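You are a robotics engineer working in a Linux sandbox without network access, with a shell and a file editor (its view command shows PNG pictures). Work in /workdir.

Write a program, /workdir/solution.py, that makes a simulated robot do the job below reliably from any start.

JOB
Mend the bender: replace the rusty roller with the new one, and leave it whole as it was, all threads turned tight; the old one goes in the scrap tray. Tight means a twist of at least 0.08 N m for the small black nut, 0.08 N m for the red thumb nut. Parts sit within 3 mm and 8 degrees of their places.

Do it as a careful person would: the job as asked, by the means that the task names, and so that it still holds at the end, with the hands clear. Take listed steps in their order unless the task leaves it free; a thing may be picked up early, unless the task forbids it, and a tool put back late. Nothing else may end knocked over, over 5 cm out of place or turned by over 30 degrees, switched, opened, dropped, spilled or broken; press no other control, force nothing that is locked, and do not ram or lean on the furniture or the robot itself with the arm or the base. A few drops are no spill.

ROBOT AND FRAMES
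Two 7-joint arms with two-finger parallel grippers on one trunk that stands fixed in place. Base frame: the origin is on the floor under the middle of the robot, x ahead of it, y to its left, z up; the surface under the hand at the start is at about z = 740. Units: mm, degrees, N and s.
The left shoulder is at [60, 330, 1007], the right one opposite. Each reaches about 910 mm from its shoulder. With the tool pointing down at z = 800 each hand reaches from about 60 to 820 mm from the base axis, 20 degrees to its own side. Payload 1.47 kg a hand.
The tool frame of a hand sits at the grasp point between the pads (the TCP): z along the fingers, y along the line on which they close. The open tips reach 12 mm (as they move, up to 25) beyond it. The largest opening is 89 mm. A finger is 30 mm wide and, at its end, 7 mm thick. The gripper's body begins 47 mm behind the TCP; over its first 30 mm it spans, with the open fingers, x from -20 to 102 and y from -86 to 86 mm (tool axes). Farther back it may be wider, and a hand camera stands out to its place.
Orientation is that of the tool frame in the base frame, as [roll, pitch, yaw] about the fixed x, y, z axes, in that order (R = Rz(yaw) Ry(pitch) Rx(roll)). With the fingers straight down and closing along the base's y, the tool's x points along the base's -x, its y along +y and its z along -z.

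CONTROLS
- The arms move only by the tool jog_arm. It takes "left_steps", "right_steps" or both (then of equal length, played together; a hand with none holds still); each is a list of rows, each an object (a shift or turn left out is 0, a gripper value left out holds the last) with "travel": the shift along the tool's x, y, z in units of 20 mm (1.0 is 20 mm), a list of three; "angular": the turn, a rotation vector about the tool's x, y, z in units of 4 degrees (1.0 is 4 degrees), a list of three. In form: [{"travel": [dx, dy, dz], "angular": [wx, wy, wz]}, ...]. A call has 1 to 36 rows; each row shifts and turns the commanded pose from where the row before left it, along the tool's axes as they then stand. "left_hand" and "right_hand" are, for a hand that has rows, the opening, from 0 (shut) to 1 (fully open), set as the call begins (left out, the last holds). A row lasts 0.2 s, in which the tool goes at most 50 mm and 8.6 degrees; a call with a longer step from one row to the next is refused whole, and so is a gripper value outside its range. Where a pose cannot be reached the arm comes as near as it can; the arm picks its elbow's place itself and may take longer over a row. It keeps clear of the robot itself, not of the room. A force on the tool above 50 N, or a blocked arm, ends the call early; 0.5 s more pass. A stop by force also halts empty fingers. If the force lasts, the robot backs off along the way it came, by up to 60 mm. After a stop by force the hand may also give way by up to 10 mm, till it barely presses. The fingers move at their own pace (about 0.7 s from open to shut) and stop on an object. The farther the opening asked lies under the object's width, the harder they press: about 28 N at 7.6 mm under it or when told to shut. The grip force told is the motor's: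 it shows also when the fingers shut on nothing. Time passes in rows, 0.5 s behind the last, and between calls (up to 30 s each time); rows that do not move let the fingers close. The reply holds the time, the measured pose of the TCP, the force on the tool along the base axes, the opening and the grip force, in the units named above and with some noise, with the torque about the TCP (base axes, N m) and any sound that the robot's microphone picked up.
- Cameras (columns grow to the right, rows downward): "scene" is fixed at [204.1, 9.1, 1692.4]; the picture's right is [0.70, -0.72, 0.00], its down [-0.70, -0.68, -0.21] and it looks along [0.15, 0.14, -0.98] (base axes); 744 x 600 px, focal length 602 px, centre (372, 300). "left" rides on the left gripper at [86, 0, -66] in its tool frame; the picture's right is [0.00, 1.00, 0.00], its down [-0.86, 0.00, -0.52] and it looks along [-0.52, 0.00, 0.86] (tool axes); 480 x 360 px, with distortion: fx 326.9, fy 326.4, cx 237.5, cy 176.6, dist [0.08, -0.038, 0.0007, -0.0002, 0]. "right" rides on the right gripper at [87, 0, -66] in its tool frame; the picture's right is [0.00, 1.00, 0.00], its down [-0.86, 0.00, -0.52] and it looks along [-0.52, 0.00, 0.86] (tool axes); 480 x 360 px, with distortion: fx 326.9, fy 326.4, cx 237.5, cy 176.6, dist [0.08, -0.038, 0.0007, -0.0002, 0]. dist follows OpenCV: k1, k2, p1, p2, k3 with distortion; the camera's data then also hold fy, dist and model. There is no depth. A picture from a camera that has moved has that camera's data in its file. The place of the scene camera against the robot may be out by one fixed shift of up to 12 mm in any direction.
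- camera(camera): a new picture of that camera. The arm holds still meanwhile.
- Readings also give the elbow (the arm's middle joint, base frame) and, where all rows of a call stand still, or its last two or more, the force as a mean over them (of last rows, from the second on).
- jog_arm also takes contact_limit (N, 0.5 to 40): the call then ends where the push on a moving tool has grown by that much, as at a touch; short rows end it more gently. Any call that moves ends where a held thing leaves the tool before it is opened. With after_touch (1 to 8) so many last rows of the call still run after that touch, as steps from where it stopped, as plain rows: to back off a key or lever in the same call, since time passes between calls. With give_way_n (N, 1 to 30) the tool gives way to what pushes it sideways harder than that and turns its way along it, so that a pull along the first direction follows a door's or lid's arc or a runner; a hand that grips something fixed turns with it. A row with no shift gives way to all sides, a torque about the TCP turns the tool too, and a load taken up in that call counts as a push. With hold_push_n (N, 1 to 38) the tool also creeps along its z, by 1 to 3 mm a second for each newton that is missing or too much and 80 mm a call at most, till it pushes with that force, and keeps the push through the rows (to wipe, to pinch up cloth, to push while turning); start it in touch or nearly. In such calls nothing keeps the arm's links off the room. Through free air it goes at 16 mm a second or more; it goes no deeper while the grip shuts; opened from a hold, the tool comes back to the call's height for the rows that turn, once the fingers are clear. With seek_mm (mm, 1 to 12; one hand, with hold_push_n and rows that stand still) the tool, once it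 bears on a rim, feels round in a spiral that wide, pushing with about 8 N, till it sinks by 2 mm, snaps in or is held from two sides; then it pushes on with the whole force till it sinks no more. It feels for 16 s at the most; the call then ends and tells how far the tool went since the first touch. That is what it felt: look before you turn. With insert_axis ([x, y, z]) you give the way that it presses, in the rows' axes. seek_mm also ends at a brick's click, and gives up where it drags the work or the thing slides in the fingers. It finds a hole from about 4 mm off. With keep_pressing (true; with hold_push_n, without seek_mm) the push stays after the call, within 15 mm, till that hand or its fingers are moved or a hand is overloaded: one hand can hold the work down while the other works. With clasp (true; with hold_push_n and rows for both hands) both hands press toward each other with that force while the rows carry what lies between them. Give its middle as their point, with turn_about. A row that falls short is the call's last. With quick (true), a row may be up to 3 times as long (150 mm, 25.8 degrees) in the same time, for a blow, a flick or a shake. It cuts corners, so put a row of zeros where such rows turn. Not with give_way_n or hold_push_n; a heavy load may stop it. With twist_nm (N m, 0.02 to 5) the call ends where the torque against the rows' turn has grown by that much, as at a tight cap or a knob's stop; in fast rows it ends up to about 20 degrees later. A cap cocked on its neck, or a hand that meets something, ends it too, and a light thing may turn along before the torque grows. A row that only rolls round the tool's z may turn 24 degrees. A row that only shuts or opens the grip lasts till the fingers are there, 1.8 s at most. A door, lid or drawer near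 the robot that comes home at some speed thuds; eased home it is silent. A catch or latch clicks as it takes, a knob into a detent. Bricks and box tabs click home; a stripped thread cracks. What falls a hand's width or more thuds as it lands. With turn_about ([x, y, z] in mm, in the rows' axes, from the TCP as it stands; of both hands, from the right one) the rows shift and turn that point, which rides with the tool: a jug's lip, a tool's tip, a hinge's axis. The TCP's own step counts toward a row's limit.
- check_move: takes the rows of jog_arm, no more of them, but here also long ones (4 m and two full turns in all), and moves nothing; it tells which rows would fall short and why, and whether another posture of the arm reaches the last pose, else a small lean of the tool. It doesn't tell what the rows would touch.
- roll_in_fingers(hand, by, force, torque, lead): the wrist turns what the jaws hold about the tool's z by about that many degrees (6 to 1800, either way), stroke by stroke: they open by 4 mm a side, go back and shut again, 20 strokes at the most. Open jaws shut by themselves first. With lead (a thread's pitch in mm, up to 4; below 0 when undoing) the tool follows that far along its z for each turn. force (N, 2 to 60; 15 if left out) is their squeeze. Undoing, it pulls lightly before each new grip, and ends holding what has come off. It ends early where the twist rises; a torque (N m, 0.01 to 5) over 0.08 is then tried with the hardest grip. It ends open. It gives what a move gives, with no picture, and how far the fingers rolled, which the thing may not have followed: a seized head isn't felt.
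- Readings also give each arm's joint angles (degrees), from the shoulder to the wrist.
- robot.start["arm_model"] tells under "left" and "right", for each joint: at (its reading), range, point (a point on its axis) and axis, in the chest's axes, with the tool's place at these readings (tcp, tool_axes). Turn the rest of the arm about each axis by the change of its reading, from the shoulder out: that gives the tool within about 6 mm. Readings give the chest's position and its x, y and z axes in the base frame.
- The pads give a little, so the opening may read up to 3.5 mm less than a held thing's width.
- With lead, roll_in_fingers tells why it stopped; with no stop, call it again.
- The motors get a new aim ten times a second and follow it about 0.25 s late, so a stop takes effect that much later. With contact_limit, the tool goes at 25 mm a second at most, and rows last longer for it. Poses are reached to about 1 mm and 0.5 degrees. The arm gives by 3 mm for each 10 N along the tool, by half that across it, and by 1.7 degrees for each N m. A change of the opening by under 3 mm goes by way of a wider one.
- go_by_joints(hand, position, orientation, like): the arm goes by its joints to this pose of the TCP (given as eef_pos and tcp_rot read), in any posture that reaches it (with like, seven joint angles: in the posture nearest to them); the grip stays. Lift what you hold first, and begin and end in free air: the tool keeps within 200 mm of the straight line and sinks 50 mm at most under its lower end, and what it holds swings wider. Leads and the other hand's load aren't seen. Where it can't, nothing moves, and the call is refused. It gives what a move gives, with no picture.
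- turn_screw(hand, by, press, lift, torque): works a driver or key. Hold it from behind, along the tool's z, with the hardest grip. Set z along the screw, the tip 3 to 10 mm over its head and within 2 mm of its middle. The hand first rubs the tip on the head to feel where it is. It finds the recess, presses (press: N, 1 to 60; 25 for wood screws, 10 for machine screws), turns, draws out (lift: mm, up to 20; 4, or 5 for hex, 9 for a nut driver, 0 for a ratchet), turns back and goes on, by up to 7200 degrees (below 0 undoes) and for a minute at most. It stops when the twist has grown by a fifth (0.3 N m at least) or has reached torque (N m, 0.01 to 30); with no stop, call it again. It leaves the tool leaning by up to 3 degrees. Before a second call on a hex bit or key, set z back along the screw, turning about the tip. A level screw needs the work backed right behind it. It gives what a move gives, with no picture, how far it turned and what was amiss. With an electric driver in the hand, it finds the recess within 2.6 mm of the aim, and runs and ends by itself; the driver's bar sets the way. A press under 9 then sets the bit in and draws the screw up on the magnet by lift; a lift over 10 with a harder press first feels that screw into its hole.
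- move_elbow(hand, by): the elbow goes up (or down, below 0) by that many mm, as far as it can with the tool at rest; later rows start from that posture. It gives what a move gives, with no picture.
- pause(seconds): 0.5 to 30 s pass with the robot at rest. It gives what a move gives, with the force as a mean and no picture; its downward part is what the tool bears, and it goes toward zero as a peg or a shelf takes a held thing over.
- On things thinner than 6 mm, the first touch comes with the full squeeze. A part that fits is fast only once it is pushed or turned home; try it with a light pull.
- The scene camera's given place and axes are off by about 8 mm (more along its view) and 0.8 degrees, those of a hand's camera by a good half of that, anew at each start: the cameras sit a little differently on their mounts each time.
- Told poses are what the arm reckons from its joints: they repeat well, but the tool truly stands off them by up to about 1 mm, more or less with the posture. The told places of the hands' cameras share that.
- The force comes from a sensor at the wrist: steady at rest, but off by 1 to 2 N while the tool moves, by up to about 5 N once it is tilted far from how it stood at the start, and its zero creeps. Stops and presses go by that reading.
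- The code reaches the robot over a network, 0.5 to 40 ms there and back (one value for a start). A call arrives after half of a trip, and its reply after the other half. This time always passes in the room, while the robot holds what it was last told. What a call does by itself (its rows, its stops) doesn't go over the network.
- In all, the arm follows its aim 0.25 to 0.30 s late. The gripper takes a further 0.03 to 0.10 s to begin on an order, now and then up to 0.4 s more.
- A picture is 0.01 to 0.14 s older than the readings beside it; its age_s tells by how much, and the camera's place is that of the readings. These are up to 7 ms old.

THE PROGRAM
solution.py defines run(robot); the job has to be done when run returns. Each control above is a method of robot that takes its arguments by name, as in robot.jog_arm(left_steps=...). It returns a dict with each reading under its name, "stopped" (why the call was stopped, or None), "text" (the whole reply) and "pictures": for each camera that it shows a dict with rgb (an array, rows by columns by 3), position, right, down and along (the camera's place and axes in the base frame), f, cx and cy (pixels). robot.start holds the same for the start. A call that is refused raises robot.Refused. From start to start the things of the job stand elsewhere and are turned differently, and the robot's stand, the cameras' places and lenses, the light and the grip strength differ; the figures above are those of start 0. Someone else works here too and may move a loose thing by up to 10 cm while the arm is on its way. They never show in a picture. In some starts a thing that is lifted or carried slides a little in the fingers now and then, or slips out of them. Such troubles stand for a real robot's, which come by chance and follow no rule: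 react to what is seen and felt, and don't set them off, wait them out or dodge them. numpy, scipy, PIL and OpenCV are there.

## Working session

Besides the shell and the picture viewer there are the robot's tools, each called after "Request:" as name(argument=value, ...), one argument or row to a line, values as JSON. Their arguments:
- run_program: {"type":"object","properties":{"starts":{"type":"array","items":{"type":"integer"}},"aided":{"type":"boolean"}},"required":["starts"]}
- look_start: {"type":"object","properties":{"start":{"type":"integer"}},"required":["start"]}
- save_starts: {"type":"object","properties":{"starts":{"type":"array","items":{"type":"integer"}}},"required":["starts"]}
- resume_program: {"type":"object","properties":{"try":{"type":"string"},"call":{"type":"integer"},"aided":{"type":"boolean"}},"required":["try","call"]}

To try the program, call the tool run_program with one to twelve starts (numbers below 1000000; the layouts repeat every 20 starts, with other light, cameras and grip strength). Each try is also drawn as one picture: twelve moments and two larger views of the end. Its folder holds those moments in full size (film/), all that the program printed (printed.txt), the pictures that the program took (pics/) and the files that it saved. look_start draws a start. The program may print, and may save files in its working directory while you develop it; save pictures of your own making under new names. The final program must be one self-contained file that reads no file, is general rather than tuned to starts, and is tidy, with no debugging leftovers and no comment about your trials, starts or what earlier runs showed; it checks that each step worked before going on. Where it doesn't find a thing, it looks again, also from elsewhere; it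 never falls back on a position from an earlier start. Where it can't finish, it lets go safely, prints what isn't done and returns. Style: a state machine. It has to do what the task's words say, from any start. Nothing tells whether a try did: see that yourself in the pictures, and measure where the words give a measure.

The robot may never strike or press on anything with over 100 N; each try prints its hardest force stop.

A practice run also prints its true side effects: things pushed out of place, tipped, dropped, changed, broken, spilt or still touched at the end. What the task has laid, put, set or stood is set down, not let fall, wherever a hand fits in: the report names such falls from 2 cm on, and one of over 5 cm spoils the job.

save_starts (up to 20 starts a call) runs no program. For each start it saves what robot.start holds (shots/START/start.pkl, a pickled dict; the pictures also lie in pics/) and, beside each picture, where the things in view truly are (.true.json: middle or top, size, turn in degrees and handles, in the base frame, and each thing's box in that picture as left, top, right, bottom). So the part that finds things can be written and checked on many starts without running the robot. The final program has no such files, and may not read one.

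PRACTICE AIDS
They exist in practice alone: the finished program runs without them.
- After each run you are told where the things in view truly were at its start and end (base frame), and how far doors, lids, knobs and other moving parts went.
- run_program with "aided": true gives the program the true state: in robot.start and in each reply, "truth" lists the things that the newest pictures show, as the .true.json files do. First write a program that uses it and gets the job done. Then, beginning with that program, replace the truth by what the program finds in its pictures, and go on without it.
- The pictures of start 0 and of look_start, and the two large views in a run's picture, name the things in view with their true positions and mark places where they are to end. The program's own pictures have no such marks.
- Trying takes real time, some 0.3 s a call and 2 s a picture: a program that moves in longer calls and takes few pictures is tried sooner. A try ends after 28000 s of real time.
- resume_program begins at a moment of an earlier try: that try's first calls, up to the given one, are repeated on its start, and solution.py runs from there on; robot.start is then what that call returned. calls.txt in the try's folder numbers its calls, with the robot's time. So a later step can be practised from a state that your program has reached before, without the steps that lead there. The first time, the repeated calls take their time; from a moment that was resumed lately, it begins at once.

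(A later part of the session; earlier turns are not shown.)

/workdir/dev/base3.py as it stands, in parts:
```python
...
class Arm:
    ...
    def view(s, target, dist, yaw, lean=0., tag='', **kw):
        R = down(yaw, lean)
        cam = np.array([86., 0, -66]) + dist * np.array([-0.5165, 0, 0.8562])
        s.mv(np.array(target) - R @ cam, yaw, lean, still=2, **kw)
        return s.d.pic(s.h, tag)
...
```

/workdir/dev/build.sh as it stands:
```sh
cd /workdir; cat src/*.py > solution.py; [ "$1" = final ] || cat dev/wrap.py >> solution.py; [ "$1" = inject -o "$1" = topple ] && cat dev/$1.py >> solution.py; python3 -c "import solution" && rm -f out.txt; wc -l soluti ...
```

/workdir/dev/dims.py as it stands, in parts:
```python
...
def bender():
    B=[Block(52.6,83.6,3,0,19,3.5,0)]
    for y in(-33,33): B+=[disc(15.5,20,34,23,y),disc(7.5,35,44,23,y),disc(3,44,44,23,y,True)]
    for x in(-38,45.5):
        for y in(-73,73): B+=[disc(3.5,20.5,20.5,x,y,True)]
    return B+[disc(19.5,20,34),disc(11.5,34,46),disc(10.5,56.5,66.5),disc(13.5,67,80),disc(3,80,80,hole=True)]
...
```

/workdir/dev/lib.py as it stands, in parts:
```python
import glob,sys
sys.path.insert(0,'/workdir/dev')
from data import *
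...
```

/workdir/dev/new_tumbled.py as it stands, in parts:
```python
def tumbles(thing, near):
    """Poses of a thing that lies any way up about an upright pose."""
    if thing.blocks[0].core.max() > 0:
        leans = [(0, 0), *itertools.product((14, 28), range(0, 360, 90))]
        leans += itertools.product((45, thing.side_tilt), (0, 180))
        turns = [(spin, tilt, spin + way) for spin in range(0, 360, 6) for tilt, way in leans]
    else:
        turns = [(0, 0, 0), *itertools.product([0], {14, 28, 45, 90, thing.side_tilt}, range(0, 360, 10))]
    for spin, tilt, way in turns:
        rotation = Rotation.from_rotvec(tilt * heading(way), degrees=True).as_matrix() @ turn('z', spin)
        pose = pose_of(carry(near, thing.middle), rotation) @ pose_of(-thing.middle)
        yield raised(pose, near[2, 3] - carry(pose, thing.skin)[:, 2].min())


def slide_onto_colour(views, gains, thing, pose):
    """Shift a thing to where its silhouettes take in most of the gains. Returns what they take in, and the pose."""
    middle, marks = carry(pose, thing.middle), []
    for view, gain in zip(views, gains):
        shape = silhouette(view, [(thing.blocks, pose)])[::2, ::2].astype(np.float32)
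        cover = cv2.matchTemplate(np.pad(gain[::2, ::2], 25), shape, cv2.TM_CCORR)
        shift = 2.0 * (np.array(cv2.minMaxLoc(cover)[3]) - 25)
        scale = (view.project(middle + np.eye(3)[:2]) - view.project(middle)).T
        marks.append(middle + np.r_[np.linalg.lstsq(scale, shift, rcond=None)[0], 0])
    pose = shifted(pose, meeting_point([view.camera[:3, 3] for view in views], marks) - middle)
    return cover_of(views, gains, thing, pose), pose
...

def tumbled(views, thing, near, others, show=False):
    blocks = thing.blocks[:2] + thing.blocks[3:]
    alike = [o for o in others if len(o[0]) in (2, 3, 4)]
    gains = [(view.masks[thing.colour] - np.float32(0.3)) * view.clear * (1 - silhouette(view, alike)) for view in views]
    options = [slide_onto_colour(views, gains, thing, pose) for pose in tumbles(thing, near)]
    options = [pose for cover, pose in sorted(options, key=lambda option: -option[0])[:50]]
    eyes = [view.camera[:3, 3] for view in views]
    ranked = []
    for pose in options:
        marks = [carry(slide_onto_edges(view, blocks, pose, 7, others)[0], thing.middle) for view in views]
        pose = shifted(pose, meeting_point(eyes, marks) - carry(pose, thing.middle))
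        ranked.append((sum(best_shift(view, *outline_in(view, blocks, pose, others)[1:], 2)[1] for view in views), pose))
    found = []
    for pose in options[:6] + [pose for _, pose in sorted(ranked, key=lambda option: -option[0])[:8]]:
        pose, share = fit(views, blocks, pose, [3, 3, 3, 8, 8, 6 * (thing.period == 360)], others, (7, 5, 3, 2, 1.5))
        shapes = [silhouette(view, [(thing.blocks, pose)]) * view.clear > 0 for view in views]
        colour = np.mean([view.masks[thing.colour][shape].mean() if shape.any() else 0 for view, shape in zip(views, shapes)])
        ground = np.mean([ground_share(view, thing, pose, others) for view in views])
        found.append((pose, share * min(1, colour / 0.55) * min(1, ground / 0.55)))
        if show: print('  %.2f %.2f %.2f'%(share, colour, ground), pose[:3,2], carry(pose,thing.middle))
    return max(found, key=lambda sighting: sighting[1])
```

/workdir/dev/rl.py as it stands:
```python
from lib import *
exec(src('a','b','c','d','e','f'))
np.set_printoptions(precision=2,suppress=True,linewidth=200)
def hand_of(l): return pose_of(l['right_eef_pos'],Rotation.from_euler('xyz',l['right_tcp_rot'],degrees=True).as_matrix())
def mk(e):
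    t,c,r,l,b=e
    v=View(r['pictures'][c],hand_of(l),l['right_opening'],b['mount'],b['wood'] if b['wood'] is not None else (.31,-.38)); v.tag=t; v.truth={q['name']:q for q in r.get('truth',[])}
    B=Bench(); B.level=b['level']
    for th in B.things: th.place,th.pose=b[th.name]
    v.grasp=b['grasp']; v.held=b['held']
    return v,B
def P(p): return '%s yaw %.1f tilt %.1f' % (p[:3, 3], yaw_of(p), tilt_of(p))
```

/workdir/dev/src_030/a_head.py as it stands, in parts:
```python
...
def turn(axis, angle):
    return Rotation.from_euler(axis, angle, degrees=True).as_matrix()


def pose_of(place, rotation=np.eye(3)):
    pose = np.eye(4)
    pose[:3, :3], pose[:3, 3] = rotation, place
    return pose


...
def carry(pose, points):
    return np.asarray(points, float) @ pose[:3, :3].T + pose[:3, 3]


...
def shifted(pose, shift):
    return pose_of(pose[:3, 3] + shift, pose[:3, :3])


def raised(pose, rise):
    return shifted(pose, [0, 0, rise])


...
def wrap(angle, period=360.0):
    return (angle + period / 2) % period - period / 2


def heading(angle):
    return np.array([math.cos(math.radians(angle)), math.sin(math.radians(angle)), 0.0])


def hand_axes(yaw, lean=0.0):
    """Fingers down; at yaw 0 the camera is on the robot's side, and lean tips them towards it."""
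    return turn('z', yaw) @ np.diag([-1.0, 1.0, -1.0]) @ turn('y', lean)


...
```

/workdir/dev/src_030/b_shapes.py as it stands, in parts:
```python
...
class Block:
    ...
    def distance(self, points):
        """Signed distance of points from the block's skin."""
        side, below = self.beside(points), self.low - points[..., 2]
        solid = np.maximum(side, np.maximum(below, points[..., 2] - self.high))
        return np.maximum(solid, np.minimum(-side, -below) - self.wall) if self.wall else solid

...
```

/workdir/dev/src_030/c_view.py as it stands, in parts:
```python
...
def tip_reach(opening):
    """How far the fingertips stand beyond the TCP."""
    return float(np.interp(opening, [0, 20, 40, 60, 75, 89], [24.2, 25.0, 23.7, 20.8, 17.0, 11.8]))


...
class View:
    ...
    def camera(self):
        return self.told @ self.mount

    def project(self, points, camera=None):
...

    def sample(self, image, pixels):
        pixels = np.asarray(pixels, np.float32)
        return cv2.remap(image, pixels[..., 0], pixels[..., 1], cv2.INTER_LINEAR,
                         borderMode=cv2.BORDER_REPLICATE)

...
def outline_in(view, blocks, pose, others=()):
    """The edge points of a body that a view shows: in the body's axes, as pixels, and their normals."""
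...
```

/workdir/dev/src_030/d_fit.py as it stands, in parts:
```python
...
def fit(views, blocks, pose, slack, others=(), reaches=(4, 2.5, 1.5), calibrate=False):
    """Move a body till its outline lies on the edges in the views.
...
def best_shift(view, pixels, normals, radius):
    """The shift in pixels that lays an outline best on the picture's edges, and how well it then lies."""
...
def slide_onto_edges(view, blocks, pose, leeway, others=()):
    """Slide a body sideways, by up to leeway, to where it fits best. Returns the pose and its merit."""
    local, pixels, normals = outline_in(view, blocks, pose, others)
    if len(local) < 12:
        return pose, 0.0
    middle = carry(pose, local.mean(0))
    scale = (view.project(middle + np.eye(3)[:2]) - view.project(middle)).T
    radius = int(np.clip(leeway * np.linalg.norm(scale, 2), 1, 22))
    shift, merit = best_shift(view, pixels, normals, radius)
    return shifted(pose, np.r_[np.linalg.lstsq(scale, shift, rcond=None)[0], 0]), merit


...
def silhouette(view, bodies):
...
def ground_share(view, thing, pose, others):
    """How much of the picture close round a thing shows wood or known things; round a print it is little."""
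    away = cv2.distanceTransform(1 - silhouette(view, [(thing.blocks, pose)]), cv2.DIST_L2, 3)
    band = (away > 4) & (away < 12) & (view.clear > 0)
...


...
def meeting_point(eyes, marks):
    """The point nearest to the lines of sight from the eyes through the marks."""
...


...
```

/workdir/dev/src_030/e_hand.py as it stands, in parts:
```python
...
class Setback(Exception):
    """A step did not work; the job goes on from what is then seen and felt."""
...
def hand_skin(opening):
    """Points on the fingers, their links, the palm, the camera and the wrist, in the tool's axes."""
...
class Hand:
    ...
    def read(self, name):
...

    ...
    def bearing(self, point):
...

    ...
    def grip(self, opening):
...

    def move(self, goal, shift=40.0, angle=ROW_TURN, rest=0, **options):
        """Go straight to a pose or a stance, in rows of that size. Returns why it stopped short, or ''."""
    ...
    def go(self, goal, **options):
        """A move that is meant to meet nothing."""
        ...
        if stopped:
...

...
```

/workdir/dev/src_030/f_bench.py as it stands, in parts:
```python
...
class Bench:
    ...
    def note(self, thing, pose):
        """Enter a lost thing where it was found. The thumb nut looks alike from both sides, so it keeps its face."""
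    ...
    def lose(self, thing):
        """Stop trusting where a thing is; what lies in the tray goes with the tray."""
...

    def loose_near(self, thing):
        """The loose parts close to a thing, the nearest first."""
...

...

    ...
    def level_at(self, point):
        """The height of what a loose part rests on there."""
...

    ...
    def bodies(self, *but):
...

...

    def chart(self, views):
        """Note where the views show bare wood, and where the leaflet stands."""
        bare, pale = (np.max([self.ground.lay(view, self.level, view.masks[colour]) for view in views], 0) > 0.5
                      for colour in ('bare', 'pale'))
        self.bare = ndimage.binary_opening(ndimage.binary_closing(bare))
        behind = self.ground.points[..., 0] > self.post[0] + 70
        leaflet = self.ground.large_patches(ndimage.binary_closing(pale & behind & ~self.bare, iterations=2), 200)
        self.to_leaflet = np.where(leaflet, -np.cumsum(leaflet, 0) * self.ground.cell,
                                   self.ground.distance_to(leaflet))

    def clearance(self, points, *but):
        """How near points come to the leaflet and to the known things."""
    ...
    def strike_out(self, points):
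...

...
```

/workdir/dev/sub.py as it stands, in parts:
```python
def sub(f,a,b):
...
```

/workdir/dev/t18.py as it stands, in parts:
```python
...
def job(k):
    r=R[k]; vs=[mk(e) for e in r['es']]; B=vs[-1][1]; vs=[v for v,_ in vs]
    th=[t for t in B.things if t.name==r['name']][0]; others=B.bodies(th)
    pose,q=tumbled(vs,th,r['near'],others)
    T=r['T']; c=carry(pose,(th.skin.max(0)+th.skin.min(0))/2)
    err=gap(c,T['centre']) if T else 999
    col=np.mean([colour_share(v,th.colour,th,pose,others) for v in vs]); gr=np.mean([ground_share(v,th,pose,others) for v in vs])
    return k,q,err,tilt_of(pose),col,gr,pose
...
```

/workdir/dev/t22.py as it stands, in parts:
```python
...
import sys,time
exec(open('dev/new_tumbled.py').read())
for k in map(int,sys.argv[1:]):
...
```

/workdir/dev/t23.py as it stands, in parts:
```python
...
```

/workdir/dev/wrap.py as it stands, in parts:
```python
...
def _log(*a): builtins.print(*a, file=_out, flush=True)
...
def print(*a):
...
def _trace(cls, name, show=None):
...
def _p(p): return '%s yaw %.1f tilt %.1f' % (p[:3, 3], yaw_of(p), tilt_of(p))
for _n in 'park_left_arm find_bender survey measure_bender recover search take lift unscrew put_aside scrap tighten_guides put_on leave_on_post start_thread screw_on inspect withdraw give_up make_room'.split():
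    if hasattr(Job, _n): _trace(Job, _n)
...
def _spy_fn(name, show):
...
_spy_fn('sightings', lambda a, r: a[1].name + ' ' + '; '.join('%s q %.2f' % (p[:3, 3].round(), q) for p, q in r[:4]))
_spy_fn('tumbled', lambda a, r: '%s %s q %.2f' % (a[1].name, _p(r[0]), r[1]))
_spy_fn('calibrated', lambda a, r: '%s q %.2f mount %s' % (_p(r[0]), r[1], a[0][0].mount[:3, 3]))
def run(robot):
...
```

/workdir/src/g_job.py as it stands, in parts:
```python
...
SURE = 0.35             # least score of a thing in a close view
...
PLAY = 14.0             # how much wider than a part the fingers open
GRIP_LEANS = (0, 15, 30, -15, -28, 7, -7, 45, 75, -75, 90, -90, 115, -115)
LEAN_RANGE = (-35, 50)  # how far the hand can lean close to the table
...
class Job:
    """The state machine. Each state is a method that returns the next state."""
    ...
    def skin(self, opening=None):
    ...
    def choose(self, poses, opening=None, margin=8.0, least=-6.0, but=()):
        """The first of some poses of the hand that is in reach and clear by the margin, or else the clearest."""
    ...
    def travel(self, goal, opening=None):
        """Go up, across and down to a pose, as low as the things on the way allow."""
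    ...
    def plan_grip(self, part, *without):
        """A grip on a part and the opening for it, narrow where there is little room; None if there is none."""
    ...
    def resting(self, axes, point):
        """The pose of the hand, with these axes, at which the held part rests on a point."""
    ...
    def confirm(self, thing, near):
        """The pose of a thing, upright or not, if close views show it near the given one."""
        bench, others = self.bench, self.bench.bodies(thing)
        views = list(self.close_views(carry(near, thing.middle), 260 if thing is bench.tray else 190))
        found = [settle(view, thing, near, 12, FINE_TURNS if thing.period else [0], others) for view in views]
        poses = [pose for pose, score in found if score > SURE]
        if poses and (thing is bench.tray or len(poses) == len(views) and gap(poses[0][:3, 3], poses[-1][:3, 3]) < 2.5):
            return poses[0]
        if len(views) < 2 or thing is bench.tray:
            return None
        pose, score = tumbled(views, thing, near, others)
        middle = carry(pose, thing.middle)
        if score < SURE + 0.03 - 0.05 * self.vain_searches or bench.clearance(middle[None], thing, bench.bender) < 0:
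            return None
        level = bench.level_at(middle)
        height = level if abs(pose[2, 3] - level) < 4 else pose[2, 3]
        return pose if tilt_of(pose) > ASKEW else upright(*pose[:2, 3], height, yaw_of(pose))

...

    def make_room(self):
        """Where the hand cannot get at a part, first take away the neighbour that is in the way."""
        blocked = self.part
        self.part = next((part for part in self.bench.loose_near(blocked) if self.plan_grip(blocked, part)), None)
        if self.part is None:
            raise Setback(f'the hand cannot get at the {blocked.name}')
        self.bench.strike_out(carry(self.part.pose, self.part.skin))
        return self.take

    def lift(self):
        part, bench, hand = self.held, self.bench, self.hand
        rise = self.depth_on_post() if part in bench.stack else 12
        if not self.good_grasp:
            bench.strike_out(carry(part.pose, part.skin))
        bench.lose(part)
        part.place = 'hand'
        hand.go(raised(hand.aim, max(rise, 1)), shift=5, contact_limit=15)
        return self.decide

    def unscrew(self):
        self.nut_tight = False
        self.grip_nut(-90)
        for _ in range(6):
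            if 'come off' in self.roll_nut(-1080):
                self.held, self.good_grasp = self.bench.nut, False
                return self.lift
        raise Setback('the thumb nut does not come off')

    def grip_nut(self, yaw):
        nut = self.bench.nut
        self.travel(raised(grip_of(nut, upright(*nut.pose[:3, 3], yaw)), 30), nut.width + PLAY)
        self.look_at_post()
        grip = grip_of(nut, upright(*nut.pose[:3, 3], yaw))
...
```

View /workdir/v/sheet.png

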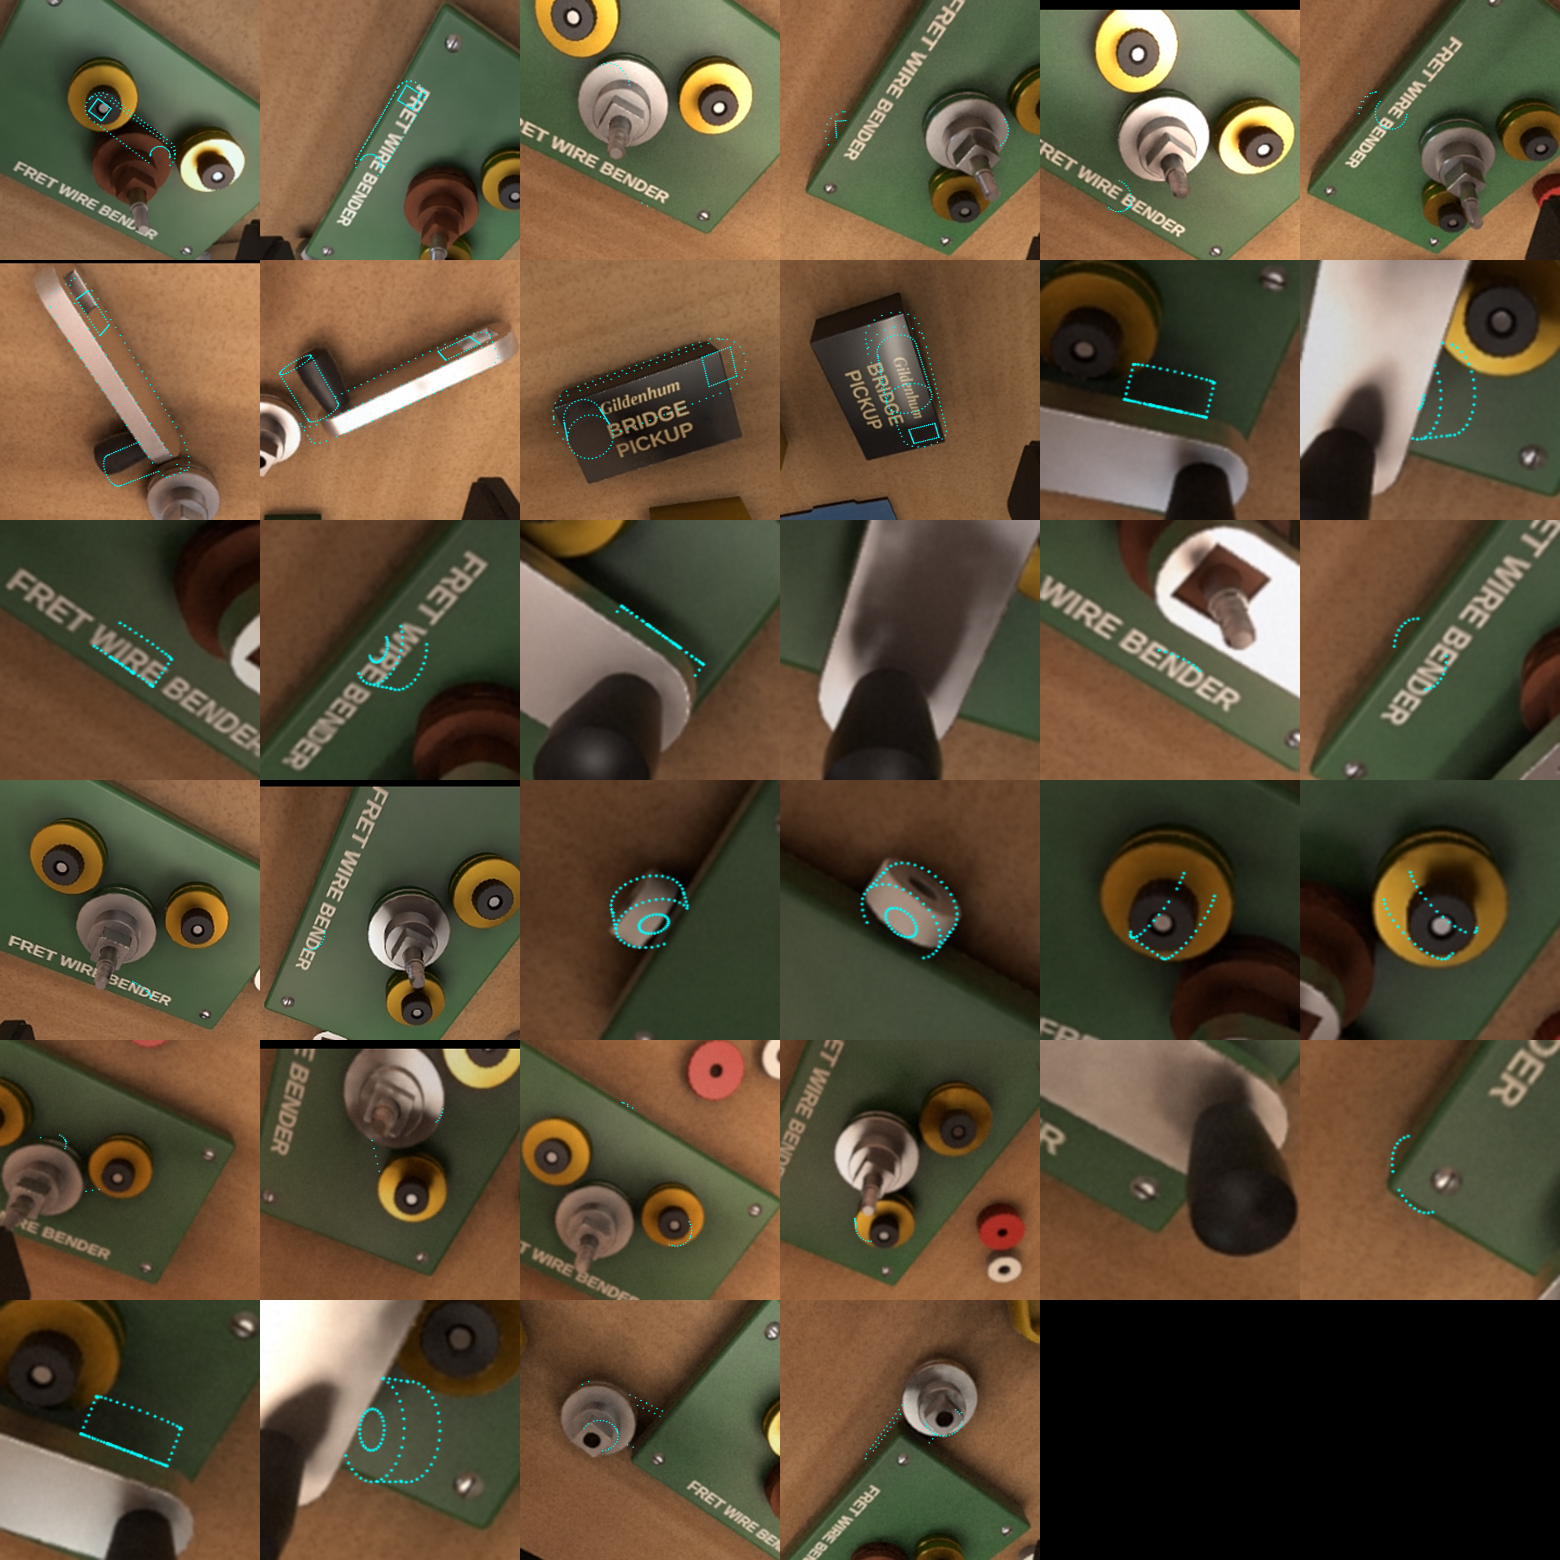

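```bash
cd /workdir && python3 - <<'E'
s=open('dev/new_tumbled.py').read()
s=s[:s.index('def tumbled(')]+'''def tumbled(views, thing, near, others, show=False):
    blocks = thing.blocks[:2] + thing.blocks[3:]
    alike = [o for o in others if len(o[0]) in (2, 3, 4)]
    masks = [view.masks[thing.colour] * (1 - silhouette(view, alike)) for view in views]
    gains = [(mask - np.float32(0.3)) * view.clear * (1 - silhouette(view, alike)) for view, mask in zip(views, masks)]
    def possible(pose, slack):
        points = carry(pose, thing.skin)
        near = min(block.distance(carry(np.linalg.inv(p), points)).min() for bs, p in others for block in bs if not block.hole)
        return min(near, points[:, 2].min() - 740) > -slack
    options = [slide_onto_colour(views, gains, thing, pose) for pose in tumbles(thing, near)]
    options = list(itertools.islice((pose for cover, pose in sorted(options, key=lambda option: -option[0]) if possible(pose, 12)), 50))
    eyes = [view.camera[:3, 3] for view in views]
    ranked = []
    for pose in options:
        marks = [carry(slide_onto_edges(view, blocks, pose, 7, others)[0], thing.middle) for view in views]
        pose = shifted(pose, meeting_point(eyes, marks) - carry(pose, thing.middle))
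        ranked.append((sum(best_shift(view, *outline_in(view, blocks, pose, others)[1:], 2)[1] for view in views), pose))
    found = [(near, 0)]
    for pose in options[:6] + [pose for _, pose in sorted(ranked, key=lambda option: -option[0])[:8]]:
        pose, share = fit(views, blocks, pose, [3, 3, 3, 8, 8, 6 * (thing.period == 360)], others, (7, 5, 3, 2, 1.5))
        shapes = [silhouette(view, [(thing.blocks, pose)]) * view.clear > 0 for view in views]
        colour = np.mean([mask[shape].mean() if shape.any() else 0 for mask, shape in zip(masks, shapes)])
        ground = np.mean([ground_share(view, thing, pose, others) for view in views])
        found.append((pose, share * min(1, colour / 0.5) * min(1, ground / 0.55) * possible(pose, 5)))
        if show: print('  %.2f %.2f %.2f'%(share, colour, ground), pose[:3,2], carry(pose,thing.middle))
    return max(found, key=lambda sighting: sighting[1])
'''
open('dev/new_tumbled.py','w').write(s)
E
time python3 dev/t18.py dev/new_tumbled.py; python3 dev/t23.py
```

```text
new roller good 10 miss 7 wrong 0 neg [0.28 0.28 0.27 0.26]
   miss 32:q0.23/e11/t113(120)/c0.58/g0.47 61:q0.26/e5/t47(90)/c0.62/g0.83 67:q0.09/e28/t118(89)/c0.85/g0.29 92:q0.32/e0/t121(120)/c0.53/g0.94 104:q0.23/e12/t85(120)/c0.56/g0.60 105:q0.19/e13/t87(120)/c0.51/g0.60 172:q0.16/e24/t16(115)/c0.13/g0.75
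   wrong
rusty roller good 31 miss 3 wrong 4 neg [0.07 0.07]
   miss 121:q0.25/e11/t47(46)/c0.53/g0.84 127:q0.27/e11/t47(46)/c0.52/g0.84 129:q0.30/e17/t115(46)/c0.69/g0.96
   wrong 120:q0.49/e16/t133(46)/c0.61/g0.96 124:q0.51/e16/t133(46)/c0.56/g0.98 125:q0.51/e16/t133(46)/c0.57/g0.97 130:q0.54/e16/t133(46)/c0.52/g0.96
crank good 33 miss 2 wrong 0 neg [0.42 0.34 0.3  0.29]
   miss 50:q0.29/e30/t12(0)/c0.75/g0.55 79:q0.25/e41/t15(98)/c0.53/g0.73
   wrong
red thumb nut good 8 miss 0 wrong 0 neg []
   miss
   wrong
white spacer good 1 miss 0 wrong 0 neg [0.39 0.38 0.34 0.28]
   miss
   wrong
41 026_start9 crank q 0.42 err 10 tilt 98 col 0.59 gr 0.80 old 0.24 [ 418.74 -143.8   754.26]
84 028_start10 crank q 0.34 err 215 tilt 14 col 0.64 gr 0.59 old 0.23 [ 635.61 -325.14  747.54]
143 030_start21 white spacer q 0.34 err 4 tilt 30 col 0.68 gr 0.76 old 0.12 [352.68 112.93 748.  ]
144 030_start21 white spacer q 0.38 err 72 tilt 78 col 0.00 gr 1.00 old 0.15 [371.83  40.78 767.6 ]
154 030_start26 white spacer q 0.39 err 100 tilt 53 col 0.50 gr 1.00 old 0.44 [375.49  63.22 779.95]
real	7m47.718s
user	15m20.028s
sys	0m5.943s
```

```bash
cd /workdir && python3 - <<'E'
import sys
sys.path.insert(0,'/workdir/dev')
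from sub import sub
s=open('src/d_fit.py').read()
s=s[:s.index('def tumbled(')]+'''def tumbles(thing, near):
    """Poses of a thing that lies any way up about an upright pose."""
    if thing.blocks[0].core.max() > 0:
        leans = [(0, 0), *itertools.product((14, 28), range(0, 360, 90)),
                 *itertools.product((45, thing.side_tilt), (0, 180))]
        turns = [(spin, tilt, spin + way) for spin in range(0, 360, 6) for tilt, way in leans]
    else:
        turns = [(0, 0, 0), *itertools.product([0], {14, 28, 45, 90, thing.side_tilt}, range(0, 360, 10))]
    for spin, tilt, way in turns:
        rotation = Rotation.from_rotvec(tilt * heading(way), degrees=True).as_matrix() @ turn('z', spin)
        pose = pose_of(carry(near, thing.middle), rotation) @ pose_of(-thing.middle)
        yield raised(pose, near[2, 3] - carry(pose, thing.skin)[:, 2].min())


def slide_onto_gains(views, gains, thing, pose):
    """Shift a thing to where its silhouettes take in most of the views' gains. Returns the pose and that amount."""
    middle, marks, reach = carry(pose, thing.middle), [], 25
    for view, gain in zip(views, gains):
        shape = silhouette(view, [(thing.blocks, pose)])[::2, ::2].astype(np.float32)
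        cover = cv2.matchTemplate(np.pad(gain[::2, ::2], reach), shape, cv2.TM_CCORR)
        marks.append(middle + view.level_shift(middle, 2 * (np.array(cv2.minMaxLoc(cover)[3]) - reach)))
    pose = shifted(pose, meeting_point([view.camera[:3, 3] for view in views], marks) - middle)
    return pose, sum((gain * silhouette(view, [(thing.blocks, pose)])).sum() for view, gain in zip(views, gains))
'''
open('src/d_fit.py','w').write(s)
sub('d','''    scale = (view.project(middle + np.eye(3)[:2]) - view.project(middle)).T
    radius = int(np.clip(leeway * np.linalg.norm(scale, 2), 1, 22))
    shift, merit = best_shift(view, pixels, normals, radius)
    return shifted(pose, np.r_[np.linalg.lstsq(scale, shift, rcond=None)[0], 0]), merit
''','''    radius = int(np.clip(leeway * np.linalg.norm(view.scale_at(middle), 2), 1, 22))
    shift, merit = best_shift(view, pixels, normals, radius)
    return shifted(pose, view.level_shift(middle, shift)), merit
''')
sub('c','''    def sample(self, image, pixels):
''','''    def scale_at(self, point):
        """How far the picture of a point goes for a step along x and for one along y."""
        return (self.project(point + np.eye(3)[:2]) - self.project(point)).T

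    def level_shift(self, point, pixels):
        """The level shift of a point that shifts its picture by so many pixels."""
        return np.r_[np.linalg.lstsq(self.scale_at(point), pixels, rcond=None)[0], 0]

    def sample(self, image, pixels):
''')
sub('f','''    def chart(self, views):
''','''    def tumbled(self, views, thing, near):
        """The pose and score of a thing that lies any way up about an upright pose, from views from two sides."""
        others, blocks = self.bodies(thing), thing.blocks[:2] + thing.blocks[3:]
        alike = self.bodies(thing, *(other for other in self.things if other.colour != thing.colour))
        gains = [(view.masks[thing.colour] - 0.3) * view.clear * (1 - silhouette(view, alike)) for view in views]

        def is_possible(pose, slack):
            points = carry(pose, thing.skin)
            return min(self.clearance(points, thing), points[:, 2].min() - self.level) > -slack

        def fitted(pose):
            pose, share = fit(views, blocks, pose, [3, 3, 3, 8, 8, 6], others, (8, 6, 4, 3, 2, 1.5))
            shapes = [silhouette(view, [(thing.blocks, pose)]) > 0 for view in views]
            colour = np.mean([(gain[shape] > 0).sum() / max(shape.sum(), 1) for gain, shape in zip(gains, shapes)])
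            ground = np.mean([ground_share(view, thing, pose, others) for view in views])
            return pose, share * min(1.0, colour / 0.52) * min(1.0, ground / 0.55) * is_possible(pose, 5)

        options = sorted((slide_onto_gains(views, gains, thing, pose) for pose in tumbles(thing, near)),
                         key=lambda option: -option[1])
        likely = itertools.islice((pose for pose, _ in options if is_possible(pose, 12)), 24)
        return max(map(fitted, likely), key=lambda sighting: sighting[1], default=(near, 0.0))

    def chart(self, views):
''')
sub('g','''        pose, score = tumbled(views, thing, near, others)
        middle = carry(pose, thing.middle)
        if score < SURE + 0.03 - 0.05 * self.vain_searches or bench.clearance(middle[None], thing, bench.bender) < 0:
            return None
        level = bench.level_at(middle)
''','''        pose, score = bench.tumbled(views, thing, near)
        if score < SURE + 0.03 - 0.05 * self.vain_searches:
            return None
        level = bench.level_at(carry(pose, thing.middle))
''')
s=open('dev/t18.py').read()
s=s.replace("pose,q=tumbled(vs,th,r['near'],others)","pose,q=B.tumbled(vs,th,r['near'])")
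open('dev/t18.py','w').write(s)
s=open('dev/wrap.py').read()
s=s.replace("""_spy_fn('tumbled', lambda a, r: '%s %s q %.2f' % (a[1].name, _p(r[0]), r[1]))
""","""_trace(Bench, 'tumbled', lambda s, a, r: '%s %s q %.2f' % (a[1].name, _p(r[0]), r[1]))
""").replace("give_up make_room'","give_up make_room drag_out'")
open('dev/wrap.py','w').write(s)
E
time python3 dev/t18.py; python3 dev/t23.py
```

```text
new roller good 8 miss 9 wrong 0 neg [0.26 0.26 0.25 0.24]
   miss 32:q0.37/e11/t115(120)/c0.43/g0.53 59:q0.29/e4/t40(90)/c0.41/g0.86 60:q0.25/e3/t88(90)/c0.83/g0.88 61:q0.29/e5/t33(90)/c0.45/g0.88 67:q0.13/e29/t99(89)/c1.00/g0.32 92:q0.30/e2/t114(120)/c0.51/g0.93 104:q0.17/e10/t90(120)/c0.57/g0.64 105:q0.18/e12/t86(120)/c0.50/g0.59 172:q0.14/e22/t114(115)/c0.40/g0.77
   wrong
rusty roller good 31 miss 6 wrong 1 neg [0.07 0.07]
   miss 120:q0.21/e20/t47(46)/c0.33/g0.85 121:q0.15/e14/t41(46)/c0.35/g0.84 124:q0.19/e14/t36(46)/c0.61/g0.90 125:q0.22/e20/t47(46)/c0.33/g0.85 127:q0.18/e16/t45(46)/c0.46/g0.90 129:q0.19/e15/t44(46)/c0.39/g0.85
   wrong 130:q0.51/e16/t133(46)/c0.48/g0.96
crank good 32 miss 3 wrong 0 neg [0.28 0.28 0.27 0.26]
   miss 50:q0.31/e24/t10(0)/c0.73/g0.57 79:q0.23/e16/t55(98)/c0.50/g0.70 119:q0.35/e3/t28(23)/c0.74/g1.00
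   wrong
red thumb nut good 8 miss 0 wrong 0 neg []
   miss
   wrong
white spacer good 1 miss 0 wrong 0 neg [0.39 0.31 0.24 0.24]
   miss
   wrong
144 030_start21 white spacer q 0.31 err 64 tilt 97 col 0.38 gr 1.00 old 0.15 [370.64  53.01 780.37]
154 030_start26 white spacer q 0.39 err 100 tilt 53 col 0.50 gr 1.00 old 0.44 [375.48  63.23 779.92]
real	6m24.212s
user	12m41.062s
sys	0m0.562s
```

```bash
cd /workdir && python3 - <<'E'
import sys
sys.path.insert(0,'/workdir/dev')
from sub import sub
s=open('src/g_job.py').read()
a=s.index('    def make_room(self):'); b=s.index('    def lift(self):')
s=s[:a]+'''    def make_room(self):
        """Where the hand cannot get at a part, take away the neighbour that is in the way, if there is one."""
        blocked, bench = self.part, self.bench
        for part in bench.loose_near(blocked):
            if self.plan_grip(blocked, part) and self.plan_grip(part):
                self.part = part
                bench.strike_out(carry(part.pose, part.skin))
                return self.take
        if blocked in bench.stack:
            raise Setback(f'the hand cannot get at the {blocked.name}')
        return self.drag_out

    def drag_out(self):
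        """Press lightly on a cornered part with the shut fingers, and draw it into the open."""
        part, bench, hand = self.part, self.bench, self.hand
        points = carry(part.pose, part.skin)
        heights = points[:, 2]
        top, upper = points[heights > heights.max() - 1].mean(0), points[heights > heights.mean()]
        pull = max((DRAG * heading(angle) for angle in range(0, 360, 15)),
                   key=lambda pull: sum(bench.clearance(upper + share * pull, part) for share in (0.1, 0.2, 0.5, 1)))
        touches = (pose_of(top, hand_axes(hand.bearing(top) - 180 + side)) @ pose_of([along, 0, -tip_reach(0)])
                   for along in (0, 11, -11) for side in sorted(range(-120, 140, 15), key=abs))
        touches = (touch for touch in touches if bench.clearance(carry(shifted(touch, pull), hand_skin(0)), part) > 2)
        touch = self.choose(touches, 0, margin=3, least=0, but=[part])
        self.travel(raised(touch, 25), 0)
        if hand.move(raised(touch, -5), shift=1.5, contact_limit=2):
            hand.move(shifted(hand.aim, pull), shift=2, hold_push_n=4)
        for thing in [part, *bench.loose_near(part)[:1]]:
            bench.lose(thing)
        raise Setback(f'the fingers had no room round the {part.name}')

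'''+s[b:]
s=s.replace('''GRIP_LEANS = (''','''DRAG = 35.0             # how far a part is drawn out of a corner
GRIP_LEANS = (''',1)
open('src/g_job.py','w').write(s)
E
awk 'length>120' src/*.py; sh dev/build.sh inject
```

```text
1875 solution.py
```

Request:
run_program(
  starts=[21,22,26,27,32,34],
  aided=true,
)

```text
start 21: the program ran to its end; ended at 713 s after 305 calls; force stops 0; side effects: none; picture: runs/031_start21/film.png
truly, at the start (base frame, mm): new roller middle [438.0, 119.0, 758.0], turned 168.0 degrees; brass guide roller middle [376.0, 53.0, 767.0], turned -90.0 degrees; brass guide roller middle [376.0, -13.0, 767.0], turned -90.0 degrees; crank middle [353.0, -15.0, 805.0], turned -90.0 degrees; white spacer middle [353.0, 20.0, 802.0], turned -90.0 degrees; small black nut middle [376.0, 53.0, 779.0], turned -90.0 degrees; small black nut middle [376.0, -13.0, 779.0], turned -90.0 degrees; red thumb nut middle [353.0, 20.0, 813.0], turned -90.0 degrees; rusty roller middle [353.0, 20.0, 778.0], turned -90.0 degrees; scrap top [307.0, 247.0, 744.0], turned -60.0 degrees; bender leaflet middle [592.0, 130.0, 873.0], turned -91.0 degrees; scrap tray middle [307.0, 247.0, 754.0], turned -60.0 degrees; pick carton middle [353.0, -290.0, 749.0], turned -82.0 degrees; knob carton middle [433.0, -300.0, 752.0], turned -96.0 degrees; pickup carton middle [518.0, -290.0, 753.0], turned -86.0 degrees; wax tin middle [273.0, -300.0, 749.0], turned -90.0 degrees
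truly, at the end (base frame, mm): new roller middle [353.0, 20.0, 778.0], turned -180.0 degrees; brass guide roller middle [376.0, 53.0, 767.0], turned -90.0 degrees; brass guide roller middle [376.0, -13.0, 767.0], turned -90.0 degrees; crank middle [353.0, -15.0, 805.0], turned -90.0 degrees; white spacer middle [353.0, 20.0, 802.0], turned 60.0 degrees; small black nut middle [376.0, 53.0, 779.0], turned -90.0 degrees; small black nut middle [376.0, -13.0, 779.0], turned -90.0 degrees; red thumb nut middle [353.0, 20.0, 813.0], turned -91.0 degrees; rusty roller middle [308.0, 248.0, 762.0], turned -113.0 degrees; scrap top [307.0, 247.0, 744.0], turned -60.0 degrees; bender leaflet middle [592.0, 130.0, 873.0], turned -91.0 degrees; scrap tray middle [307.0, 247.0, 754.0], turned -60.0 degrees
put_aside: the held thing left the tool
The bender is mended and the rusty roller is in the scrap tray.

start 22: the program ran to its end; ended at 763 s after 321 calls; force stops 0; side effects: none; picture: runs/031_start22/film.png
truly, at the start (base frame, mm): new roller middle [536.0, -17.0, 758.0], turned 98.0 degrees; brass guide roller middle [426.0, 103.0, 767.0], turned -90.0 degrees; brass guide roller middle [426.0, 37.0, 767.0], turned -90.0 degrees; crank middle [403.0, 35.0, 805.0], turned -90.0 degrees; white spacer middle [403.0, 70.0, 802.0], turned -90.0 degrees; small black nut middle [426.0, 103.0, 779.0], turned -90.0 degrees; small black nut middle [426.0, 37.0, 779.0], turned -90.0 degrees; red thumb nut middle [403.0, 70.0, 813.0], turned -90.0 degrees; rusty roller middle [403.0, 70.0, 778.0], turned -90.0 degrees; scrap top [329.0, 254.0, 744.0], turned -68.0 degrees; knob carton middle [483.0, -250.0, 752.0], turned -96.0 degrees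; pick carton middle [403.0, -240.0, 749.0], turned -82.0 degrees; pickup carton middle [568.0, -240.0, 753.0], turned -86.0 degrees; wax tin middle [323.0, -250.0, 749.0], turned -90.0 degrees; bender leaflet middle [703.0, 129.0, 873.0], turned -94.0 degrees; scrap tray middle [329.0, 254.0, 754.0], turned -68.0 degrees
truly, at the end (base frame, mm): new roller middle [403.0, 70.0, 778.0], turned 90.0 degrees; brass guide roller middle [426.0, 103.0, 767.0], turned -90.0 degrees; brass guide roller middle [426.0, 37.0, 767.0], turned -90.0 degrees; crank middle [403.0, 35.0, 805.0], turned -90.0 degrees; white spacer middle [403.0, 70.0, 802.0], turned 60.0 degrees; small black nut middle [426.0, 103.0, 779.0], turned -90.0 degrees; small black nut middle [426.0, 37.0, 779.0], turned -90.0 degrees; red thumb nut middle [403.0, 70.0, 813.0], turned -1.0 degrees; rusty roller middle [328.0, 254.0, 762.0], turned -115.0 degrees; scrap top [329.0, 254.0, 744.0], turned -68.0 degrees; scrap tray middle [329.0, 254.0, 754.0], turned -68.0 degrees; bender leaflet middle [703.0, 129.0, 873.0], turned -94.0 degrees
truly, parts that move: blue card box inner wall turns from 90 (shut) to 0 (open) degrees: 0 at the start, 0 to 0 on the way, 0 at the end; blue card box right front ear turns from 90 (shut) to 0 (open) degrees: -0 at the start, -0 to -0 on the way, -0 at the end
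scrap: the held thing left the tool
The bender is mended and the rusty roller is in the scrap tray.

start 26: the program ran to its end; ended at 816 s after 388 calls; force stops 0; side effects: none; picture: runs/031_start26/film.png
truly, at the start (base frame, mm): new roller middle [335.0, -51.0, 758.0], turned -62.0 degrees; brass guide roller middle [376.0, 153.0, 767.0], turned -90.0 degrees; brass guide roller middle [376.0, 87.0, 767.0], turned -90.0 degrees; crank middle [353.0, 85.0, 805.0], turned -90.0 degrees; white spacer middle [353.0, 120.0, 802.0], turned -90.0 degrees; small black nut middle [376.0, 153.0, 779.0], turned -90.0 degrees; small black nut middle [376.0, 87.0, 779.0], turned -90.0 degrees; red thumb nut middle [353.0, 120.0, 813.0], turned -90.0 degrees; rusty roller middle [353.0, 120.0, 778.0], turned -90.0 degrees; scrap top [376.0, 305.0, 744.0], turned -109.0 degrees; scrap tray middle [376.0, 305.0, 754.0], turned -109.0 degrees; bender leaflet middle [661.0, 193.0, 873.0], turned -92.0 degrees; pickup carton middle [518.0, -190.0, 753.0], turned -86.0 degrees; knob carton middle [433.0, -200.0, 752.0], turned -96.0 degrees; pick carton middle [353.0, -190.0, 749.0], turned -82.0 degrees; wax tin middle [273.0, -200.0, 749.0], turned -90.0 degrees
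truly, at the end (base frame, mm): new roller middle [353.0, 120.0, 778.0], turned -91.0 degrees; brass guide roller middle [376.0, 153.0, 767.0], turned -90.0 degrees; brass guide roller middle [376.0, 87.0, 767.0], turned -90.0 degrees; crank middle [352.0, 86.0, 805.0], turned -92.0 degrees; white spacer middle [353.0, 120.0, 802.0], turned -127.0 degrees; small black nut middle [376.0, 153.0, 779.0], turned -90.0 degrees; small black nut middle [376.0, 87.0, 779.0], turned -90.0 degrees; red thumb nut middle [353.0, 120.0, 813.0], turned -2.0 degrees; rusty roller middle [375.0, 306.0, 762.0], turned -116.0 degrees; scrap top [376.0, 305.0, 744.0], turned -109.0 degrees; scrap tray middle [376.0, 305.0, 754.0], turned -109.0 degrees; bender leaflet middle [661.0, 193.0, 873.0], turned -92.0 degrees
truly, parts that move: blue card box inner wall turns from 90 (shut) to 0 (open) degrees: 0 at the start, 0 to 0 on the way, 0 at the end; blue card box wall top turns from 90 (shut) to 0 (open) degrees: 0 at the start, 0 to 0 on the way, 0 at the end; blue card box front wall turns from 90 (shut) to 0 (open) degrees: -0 at the start, -0 to -0 on the way, -0 at the end
put_aside: the held thing left the tool
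put_on: the held thing left the tool
The bender is mended and the rusty roller is in the scrap tray.

start 27: the program ran to its end; ended at 914 s after 438 calls; force stops 0; side effects: none; picture: runs/031_start27/film.png
truly, at the start (base frame, mm): new roller middle [310.0, 130.0, 758.0], turned -6.0 degrees; brass guide roller middle [376.0, 53.0, 767.0], turned -90.0 degrees; brass guide roller middle [376.0, -13.0, 767.0], turned -90.0 degrees; crank middle [353.0, -15.0, 805.0], turned -90.0 degrees; white spacer middle [353.0, 20.0, 802.0], turned -90.0 degrees; small black nut middle [376.0, 53.0, 779.0], turned -90.0 degrees; small black nut middle [376.0, -13.0, 779.0], turned -90.0 degrees; red thumb nut middle [353.0, 20.0, 813.0], turned -90.0 degrees; rusty roller middle [353.0, 20.0, 778.0], turned -90.0 degrees; scrap top [304.0, 251.0, 744.0], turned -124.0 degrees; bender leaflet middle [581.0, 146.0, 873.0], turned -92.0 degrees; knob carton middle [433.0, -300.0, 752.0], turned -96.0 degrees; pickup carton middle [518.0, -290.0, 753.0], turned -86.0 degrees; scrap tray middle [304.0, 251.0, 754.0], turned -124.0 degrees; pick carton middle [353.0, -290.0, 749.0], turned -82.0 degrees; wax tin middle [273.0, -300.0, 749.0], turned -90.0 degrees
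truly, at the end (base frame, mm): new roller middle [353.0, 20.0, 778.0], turned 0.0 degrees; brass guide roller middle [376.0, 53.0, 767.0], turned -90.0 degrees; brass guide roller middle [376.0, -13.0, 767.0], turned -90.0 degrees; crank middle [353.0, -14.0, 805.0], turned -90.0 degrees; white spacer middle [353.0, 20.0, 802.0], turned 104.0 degrees; small black nut middle [376.0, 53.0, 779.0], turned -90.0 degrees; small black nut middle [376.0, -13.0, 779.0], turned -90.0 degrees; red thumb nut middle [353.0, 20.0, 813.0], turned -76.0 degrees; rusty roller middle [304.0, 251.0, 762.0], turned -112.0 degrees; scrap top [304.0, 251.0, 744.0], turned -124.0 degrees; bender leaflet middle [581.0, 146.0, 873.0], turned -92.0 degrees; scrap tray middle [304.0, 251.0, 754.0], turned -124.0 degrees
truly, parts that move: blue card box inner wall turns from 90 (shut) to 0 (open) degrees: 0 at the start, 0 to 0 on the way, 0 at the end; blue card box wall top turns from 90 (shut) to 0 (open) degrees: 0 at the start, 0 to 0 on the way, 0 at the end
put_aside: the held thing left the tool
take: the fingers did not get round the red thumb nut
lift: stopped in row 15 (right hand): the held thing left the tool
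put_on: the held thing left the tool
The bender is mended and the rusty roller is in the scrap tray.

start 32: the program ran to its end; ended at 1181 s after 589 calls; force stops 0; side effects: none; picture: runs/031_start32/film.png
truly, at the start (base frame, mm): new roller middle [293.0, -115.0, 758.0], turned -124.0 degrees; brass guide roller middle [376.0, 53.0, 767.0], turned -90.0 degrees; brass guide roller middle [376.0, -13.0, 767.0], turned -90.0 degrees; crank middle [353.0, -14.0, 805.0], turned -90.0 degrees; white spacer middle [353.0, 20.0, 802.0], turned -90.0 degrees; small black nut middle [376.0, 53.0, 779.0], turned -90.0 degrees; small black nut middle [376.0, -13.0, 779.0], turned -90.0 degrees; red thumb nut middle [353.0, 20.0, 813.0], turned -90.0 degrees; rusty roller middle [353.0, 20.0, 778.0], turned -90.0 degrees; scrap top [386.0, 224.0, 744.0], turned -114.0 degrees; scrap tray middle [386.0, 224.0, 754.0], turned -114.0 degrees; bender leaflet middle [658.0, 130.0, 873.0], turned -92.0 degrees; pick carton middle [353.0, -290.0, 749.0], turned -82.0 degrees; knob carton middle [433.0, -300.0, 752.0], turned -96.0 degrees; wax tin middle [273.0, -300.0, 749.0], turned -90.0 degrees; pickup carton middle [518.0, -290.0, 753.0], turned -86.0 degrees
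truly, at the end (base frame, mm): new roller middle [353.0, 20.0, 778.0], turned 91.0 degrees; brass guide roller middle [376.0, 53.0, 767.0], turned -90.0 degrees; brass guide roller middle [376.0, -13.0, 767.0], turned -90.0 degrees; crank middle [354.0, -14.0, 805.0], turned -89.0 degrees; small black nut middle [376.0, 53.0, 779.0], turned -90.0 degrees; small black nut middle [376.0, -13.0, 779.0], turned -90.0 degrees; red thumb nut middle [353.0, 20.0, 813.0], turned 0.0 degrees; rusty roller middle [386.0, 224.0, 762.0], turned -120.0 degrees; scrap top [386.0, 224.0, 744.0], turned -114.0 degrees; scrap tray middle [386.0, 224.0, 754.0], turned -114.0 degrees; bender leaflet middle [658.0, 130.0, 873.0], turned -92.0 degrees
truly, parts that move: blue card box inner wall turns from 90 (shut) to 0 (open) degrees: 0 at the start, 0 to 0 on the way, 0 at the end; blue card box wall top turns from 90 (shut) to 0 (open) degrees: 0 at the start, 0 to 0 on the way, 0 at the end; blue card box right front ear turns from 90 (shut) to 0 (open) degrees: -0 at the start, -0 to -0 on the way, -0 at the end; blue card box front wall turns from 90 (shut) to 0 (open) degrees: -0 at the start, -0 to -0 on the way, -0 at the end; blue card box left front ear turns from 90 (shut) to 0 (open) degrees: -0 at the start, -0 to -0 on the way, -0 at the end
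put_aside: the held thing left the tool
put_on: the held thing left the tool
search: the new roller is not to be seen
The bender is mended and the rusty roller is in the scrap tray.

start 34: the program ran to its end; ended at 724 s after 330 calls; force stops 0; side effects: none; picture: runs/031_start34/film.png
truly, at the start (base frame, mm): new roller middle [462.0, 109.0, 758.0], turned 123.0 degrees; brass guide roller middle [376.0, 53.0, 767.0], turned -90.0 degrees; brass guide roller middle [376.0, -13.0, 767.0], turned -90.0 degrees; crank middle [353.0, -14.0, 805.0], turned -90.0 degrees; white spacer middle [353.0, 20.0, 802.0], turned -90.0 degrees; small black nut middle [376.0, 53.0, 779.0], turned -90.0 degrees; small black nut middle [376.0, -13.0, 779.0], turned -90.0 degrees; red thumb nut middle [353.0, 20.0, 813.0], turned -90.0 degrees; rusty roller middle [353.0, 20.0, 778.0], turned -90.0 degrees; scrap top [372.0, 269.0, 744.0], turned -61.0 degrees; knob carton middle [433.0, -300.0, 752.0], turned -96.0 degrees; pickup carton middle [518.0, -290.0, 753.0], turned -86.0 degrees; pick carton middle [353.0, -290.0, 749.0], turned -82.0 degrees; wax tin middle [273.0, -300.0, 749.0], turned -90.0 degrees; scrap tray middle [372.0, 269.0, 754.0], turned -61.0 degrees; blue card box inner wall middle [403.0, -421.0, 741.0], turned to 0.0 degrees (shut 90.0, open 0.0)
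truly, at the end (base frame, mm): new roller middle [353.0, 20.0, 778.0], turned 90.0 degrees; brass guide roller middle [376.0, 53.0, 767.0], turned -90.0 degrees; brass guide roller middle [376.0, -13.0, 767.0], turned -90.0 degrees; crank middle [353.0, -14.0, 805.0], turned -90.0 degrees; white spacer middle [353.0, 20.0, 802.0], turned 149.0 degrees; small black nut middle [376.0, 53.0, 779.0], turned -90.0 degrees; small black nut middle [376.0, -13.0, 779.0], turned -90.0 degrees; red thumb nut middle [353.0, 20.0, 813.0], turned -1.0 degrees; rusty roller middle [372.0, 269.0, 762.0], turned -117.0 degrees; scrap top [372.0, 269.0, 744.0], turned -61.0 degrees; scrap tray middle [372.0, 269.0, 754.0], turned -61.0 degrees; bender leaflet middle [651.0, 166.0, 873.0], turned -100.0 degrees
truly, parts that move: blue card box inner wall turns from 90 (shut) to 0 (open) degrees: 0 at the start, 0 to 0 on the way, 0 at the end
put_aside: the held thing left the tool
put_on: the held thing left the tool
put_on: the new roller has slid in the fingers
The bender is mended and the rusty roller is in the scrap tray.
```

```bash
cd /workdir && cat > dev/corner.py <<'E'


# ======================= development fault injection (not part of the final program)
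import random
_aside = Job.put_aside
_done = set()
_rng = random.Random()
def _cornering(self):
    part, bench, hand = self.held, self.bench, self.hand
    if part.name in _done or part.toppled or len(_done) >= 2 or _rng.random() < 0.15:
        return _aside(self)
    _done.add(part.name)
    side = _rng.choice([-1, 1])
    spots = [(36, _rng.uniform(-4, 4), 40), (56.1 + _rng.uniform(1, 5), _rng.uniform(-60, 60), 24), (_rng.uniform(-30, 30), side * (83.5 + _rng.uniform(1, 5)), 24)]
    x, y, z = _rng.choice(spots[:1] * 2 + spots[1:] if part is not bench.crank else spots[1:])
    point = carry(bench.bender.pose, [x, y, z])
    yaw = -90 if abs(y) < 80 else _rng.choice([-180, -10])
    goal = self.resting(hand_axes(yaw), point)
    while bench.clearance(carry(goal, self.skin()), part) < 3: goal = raised(goal, 3)
    _log('!! INJECT corner', part.name, round(x), round(y))
    self.travel(raised(goal, 30)); hand.go(goal, shift=5)
    hand.grip(part.width + 4); hand.grip(0)
    self.robot.note(self.robot.r.camera(camera='scene'))
    raise Setback('the held thing left the tool')
_cornering.__name__ = 'put_aside'
Job.put_aside = _cornering
E
sed -i 's/-o "$1" = topple \]/-o "$1" = topple -o "$1" = corner ]/' dev/build.sh; sh dev/build.sh corner
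```

```text
1870 solution.py
```

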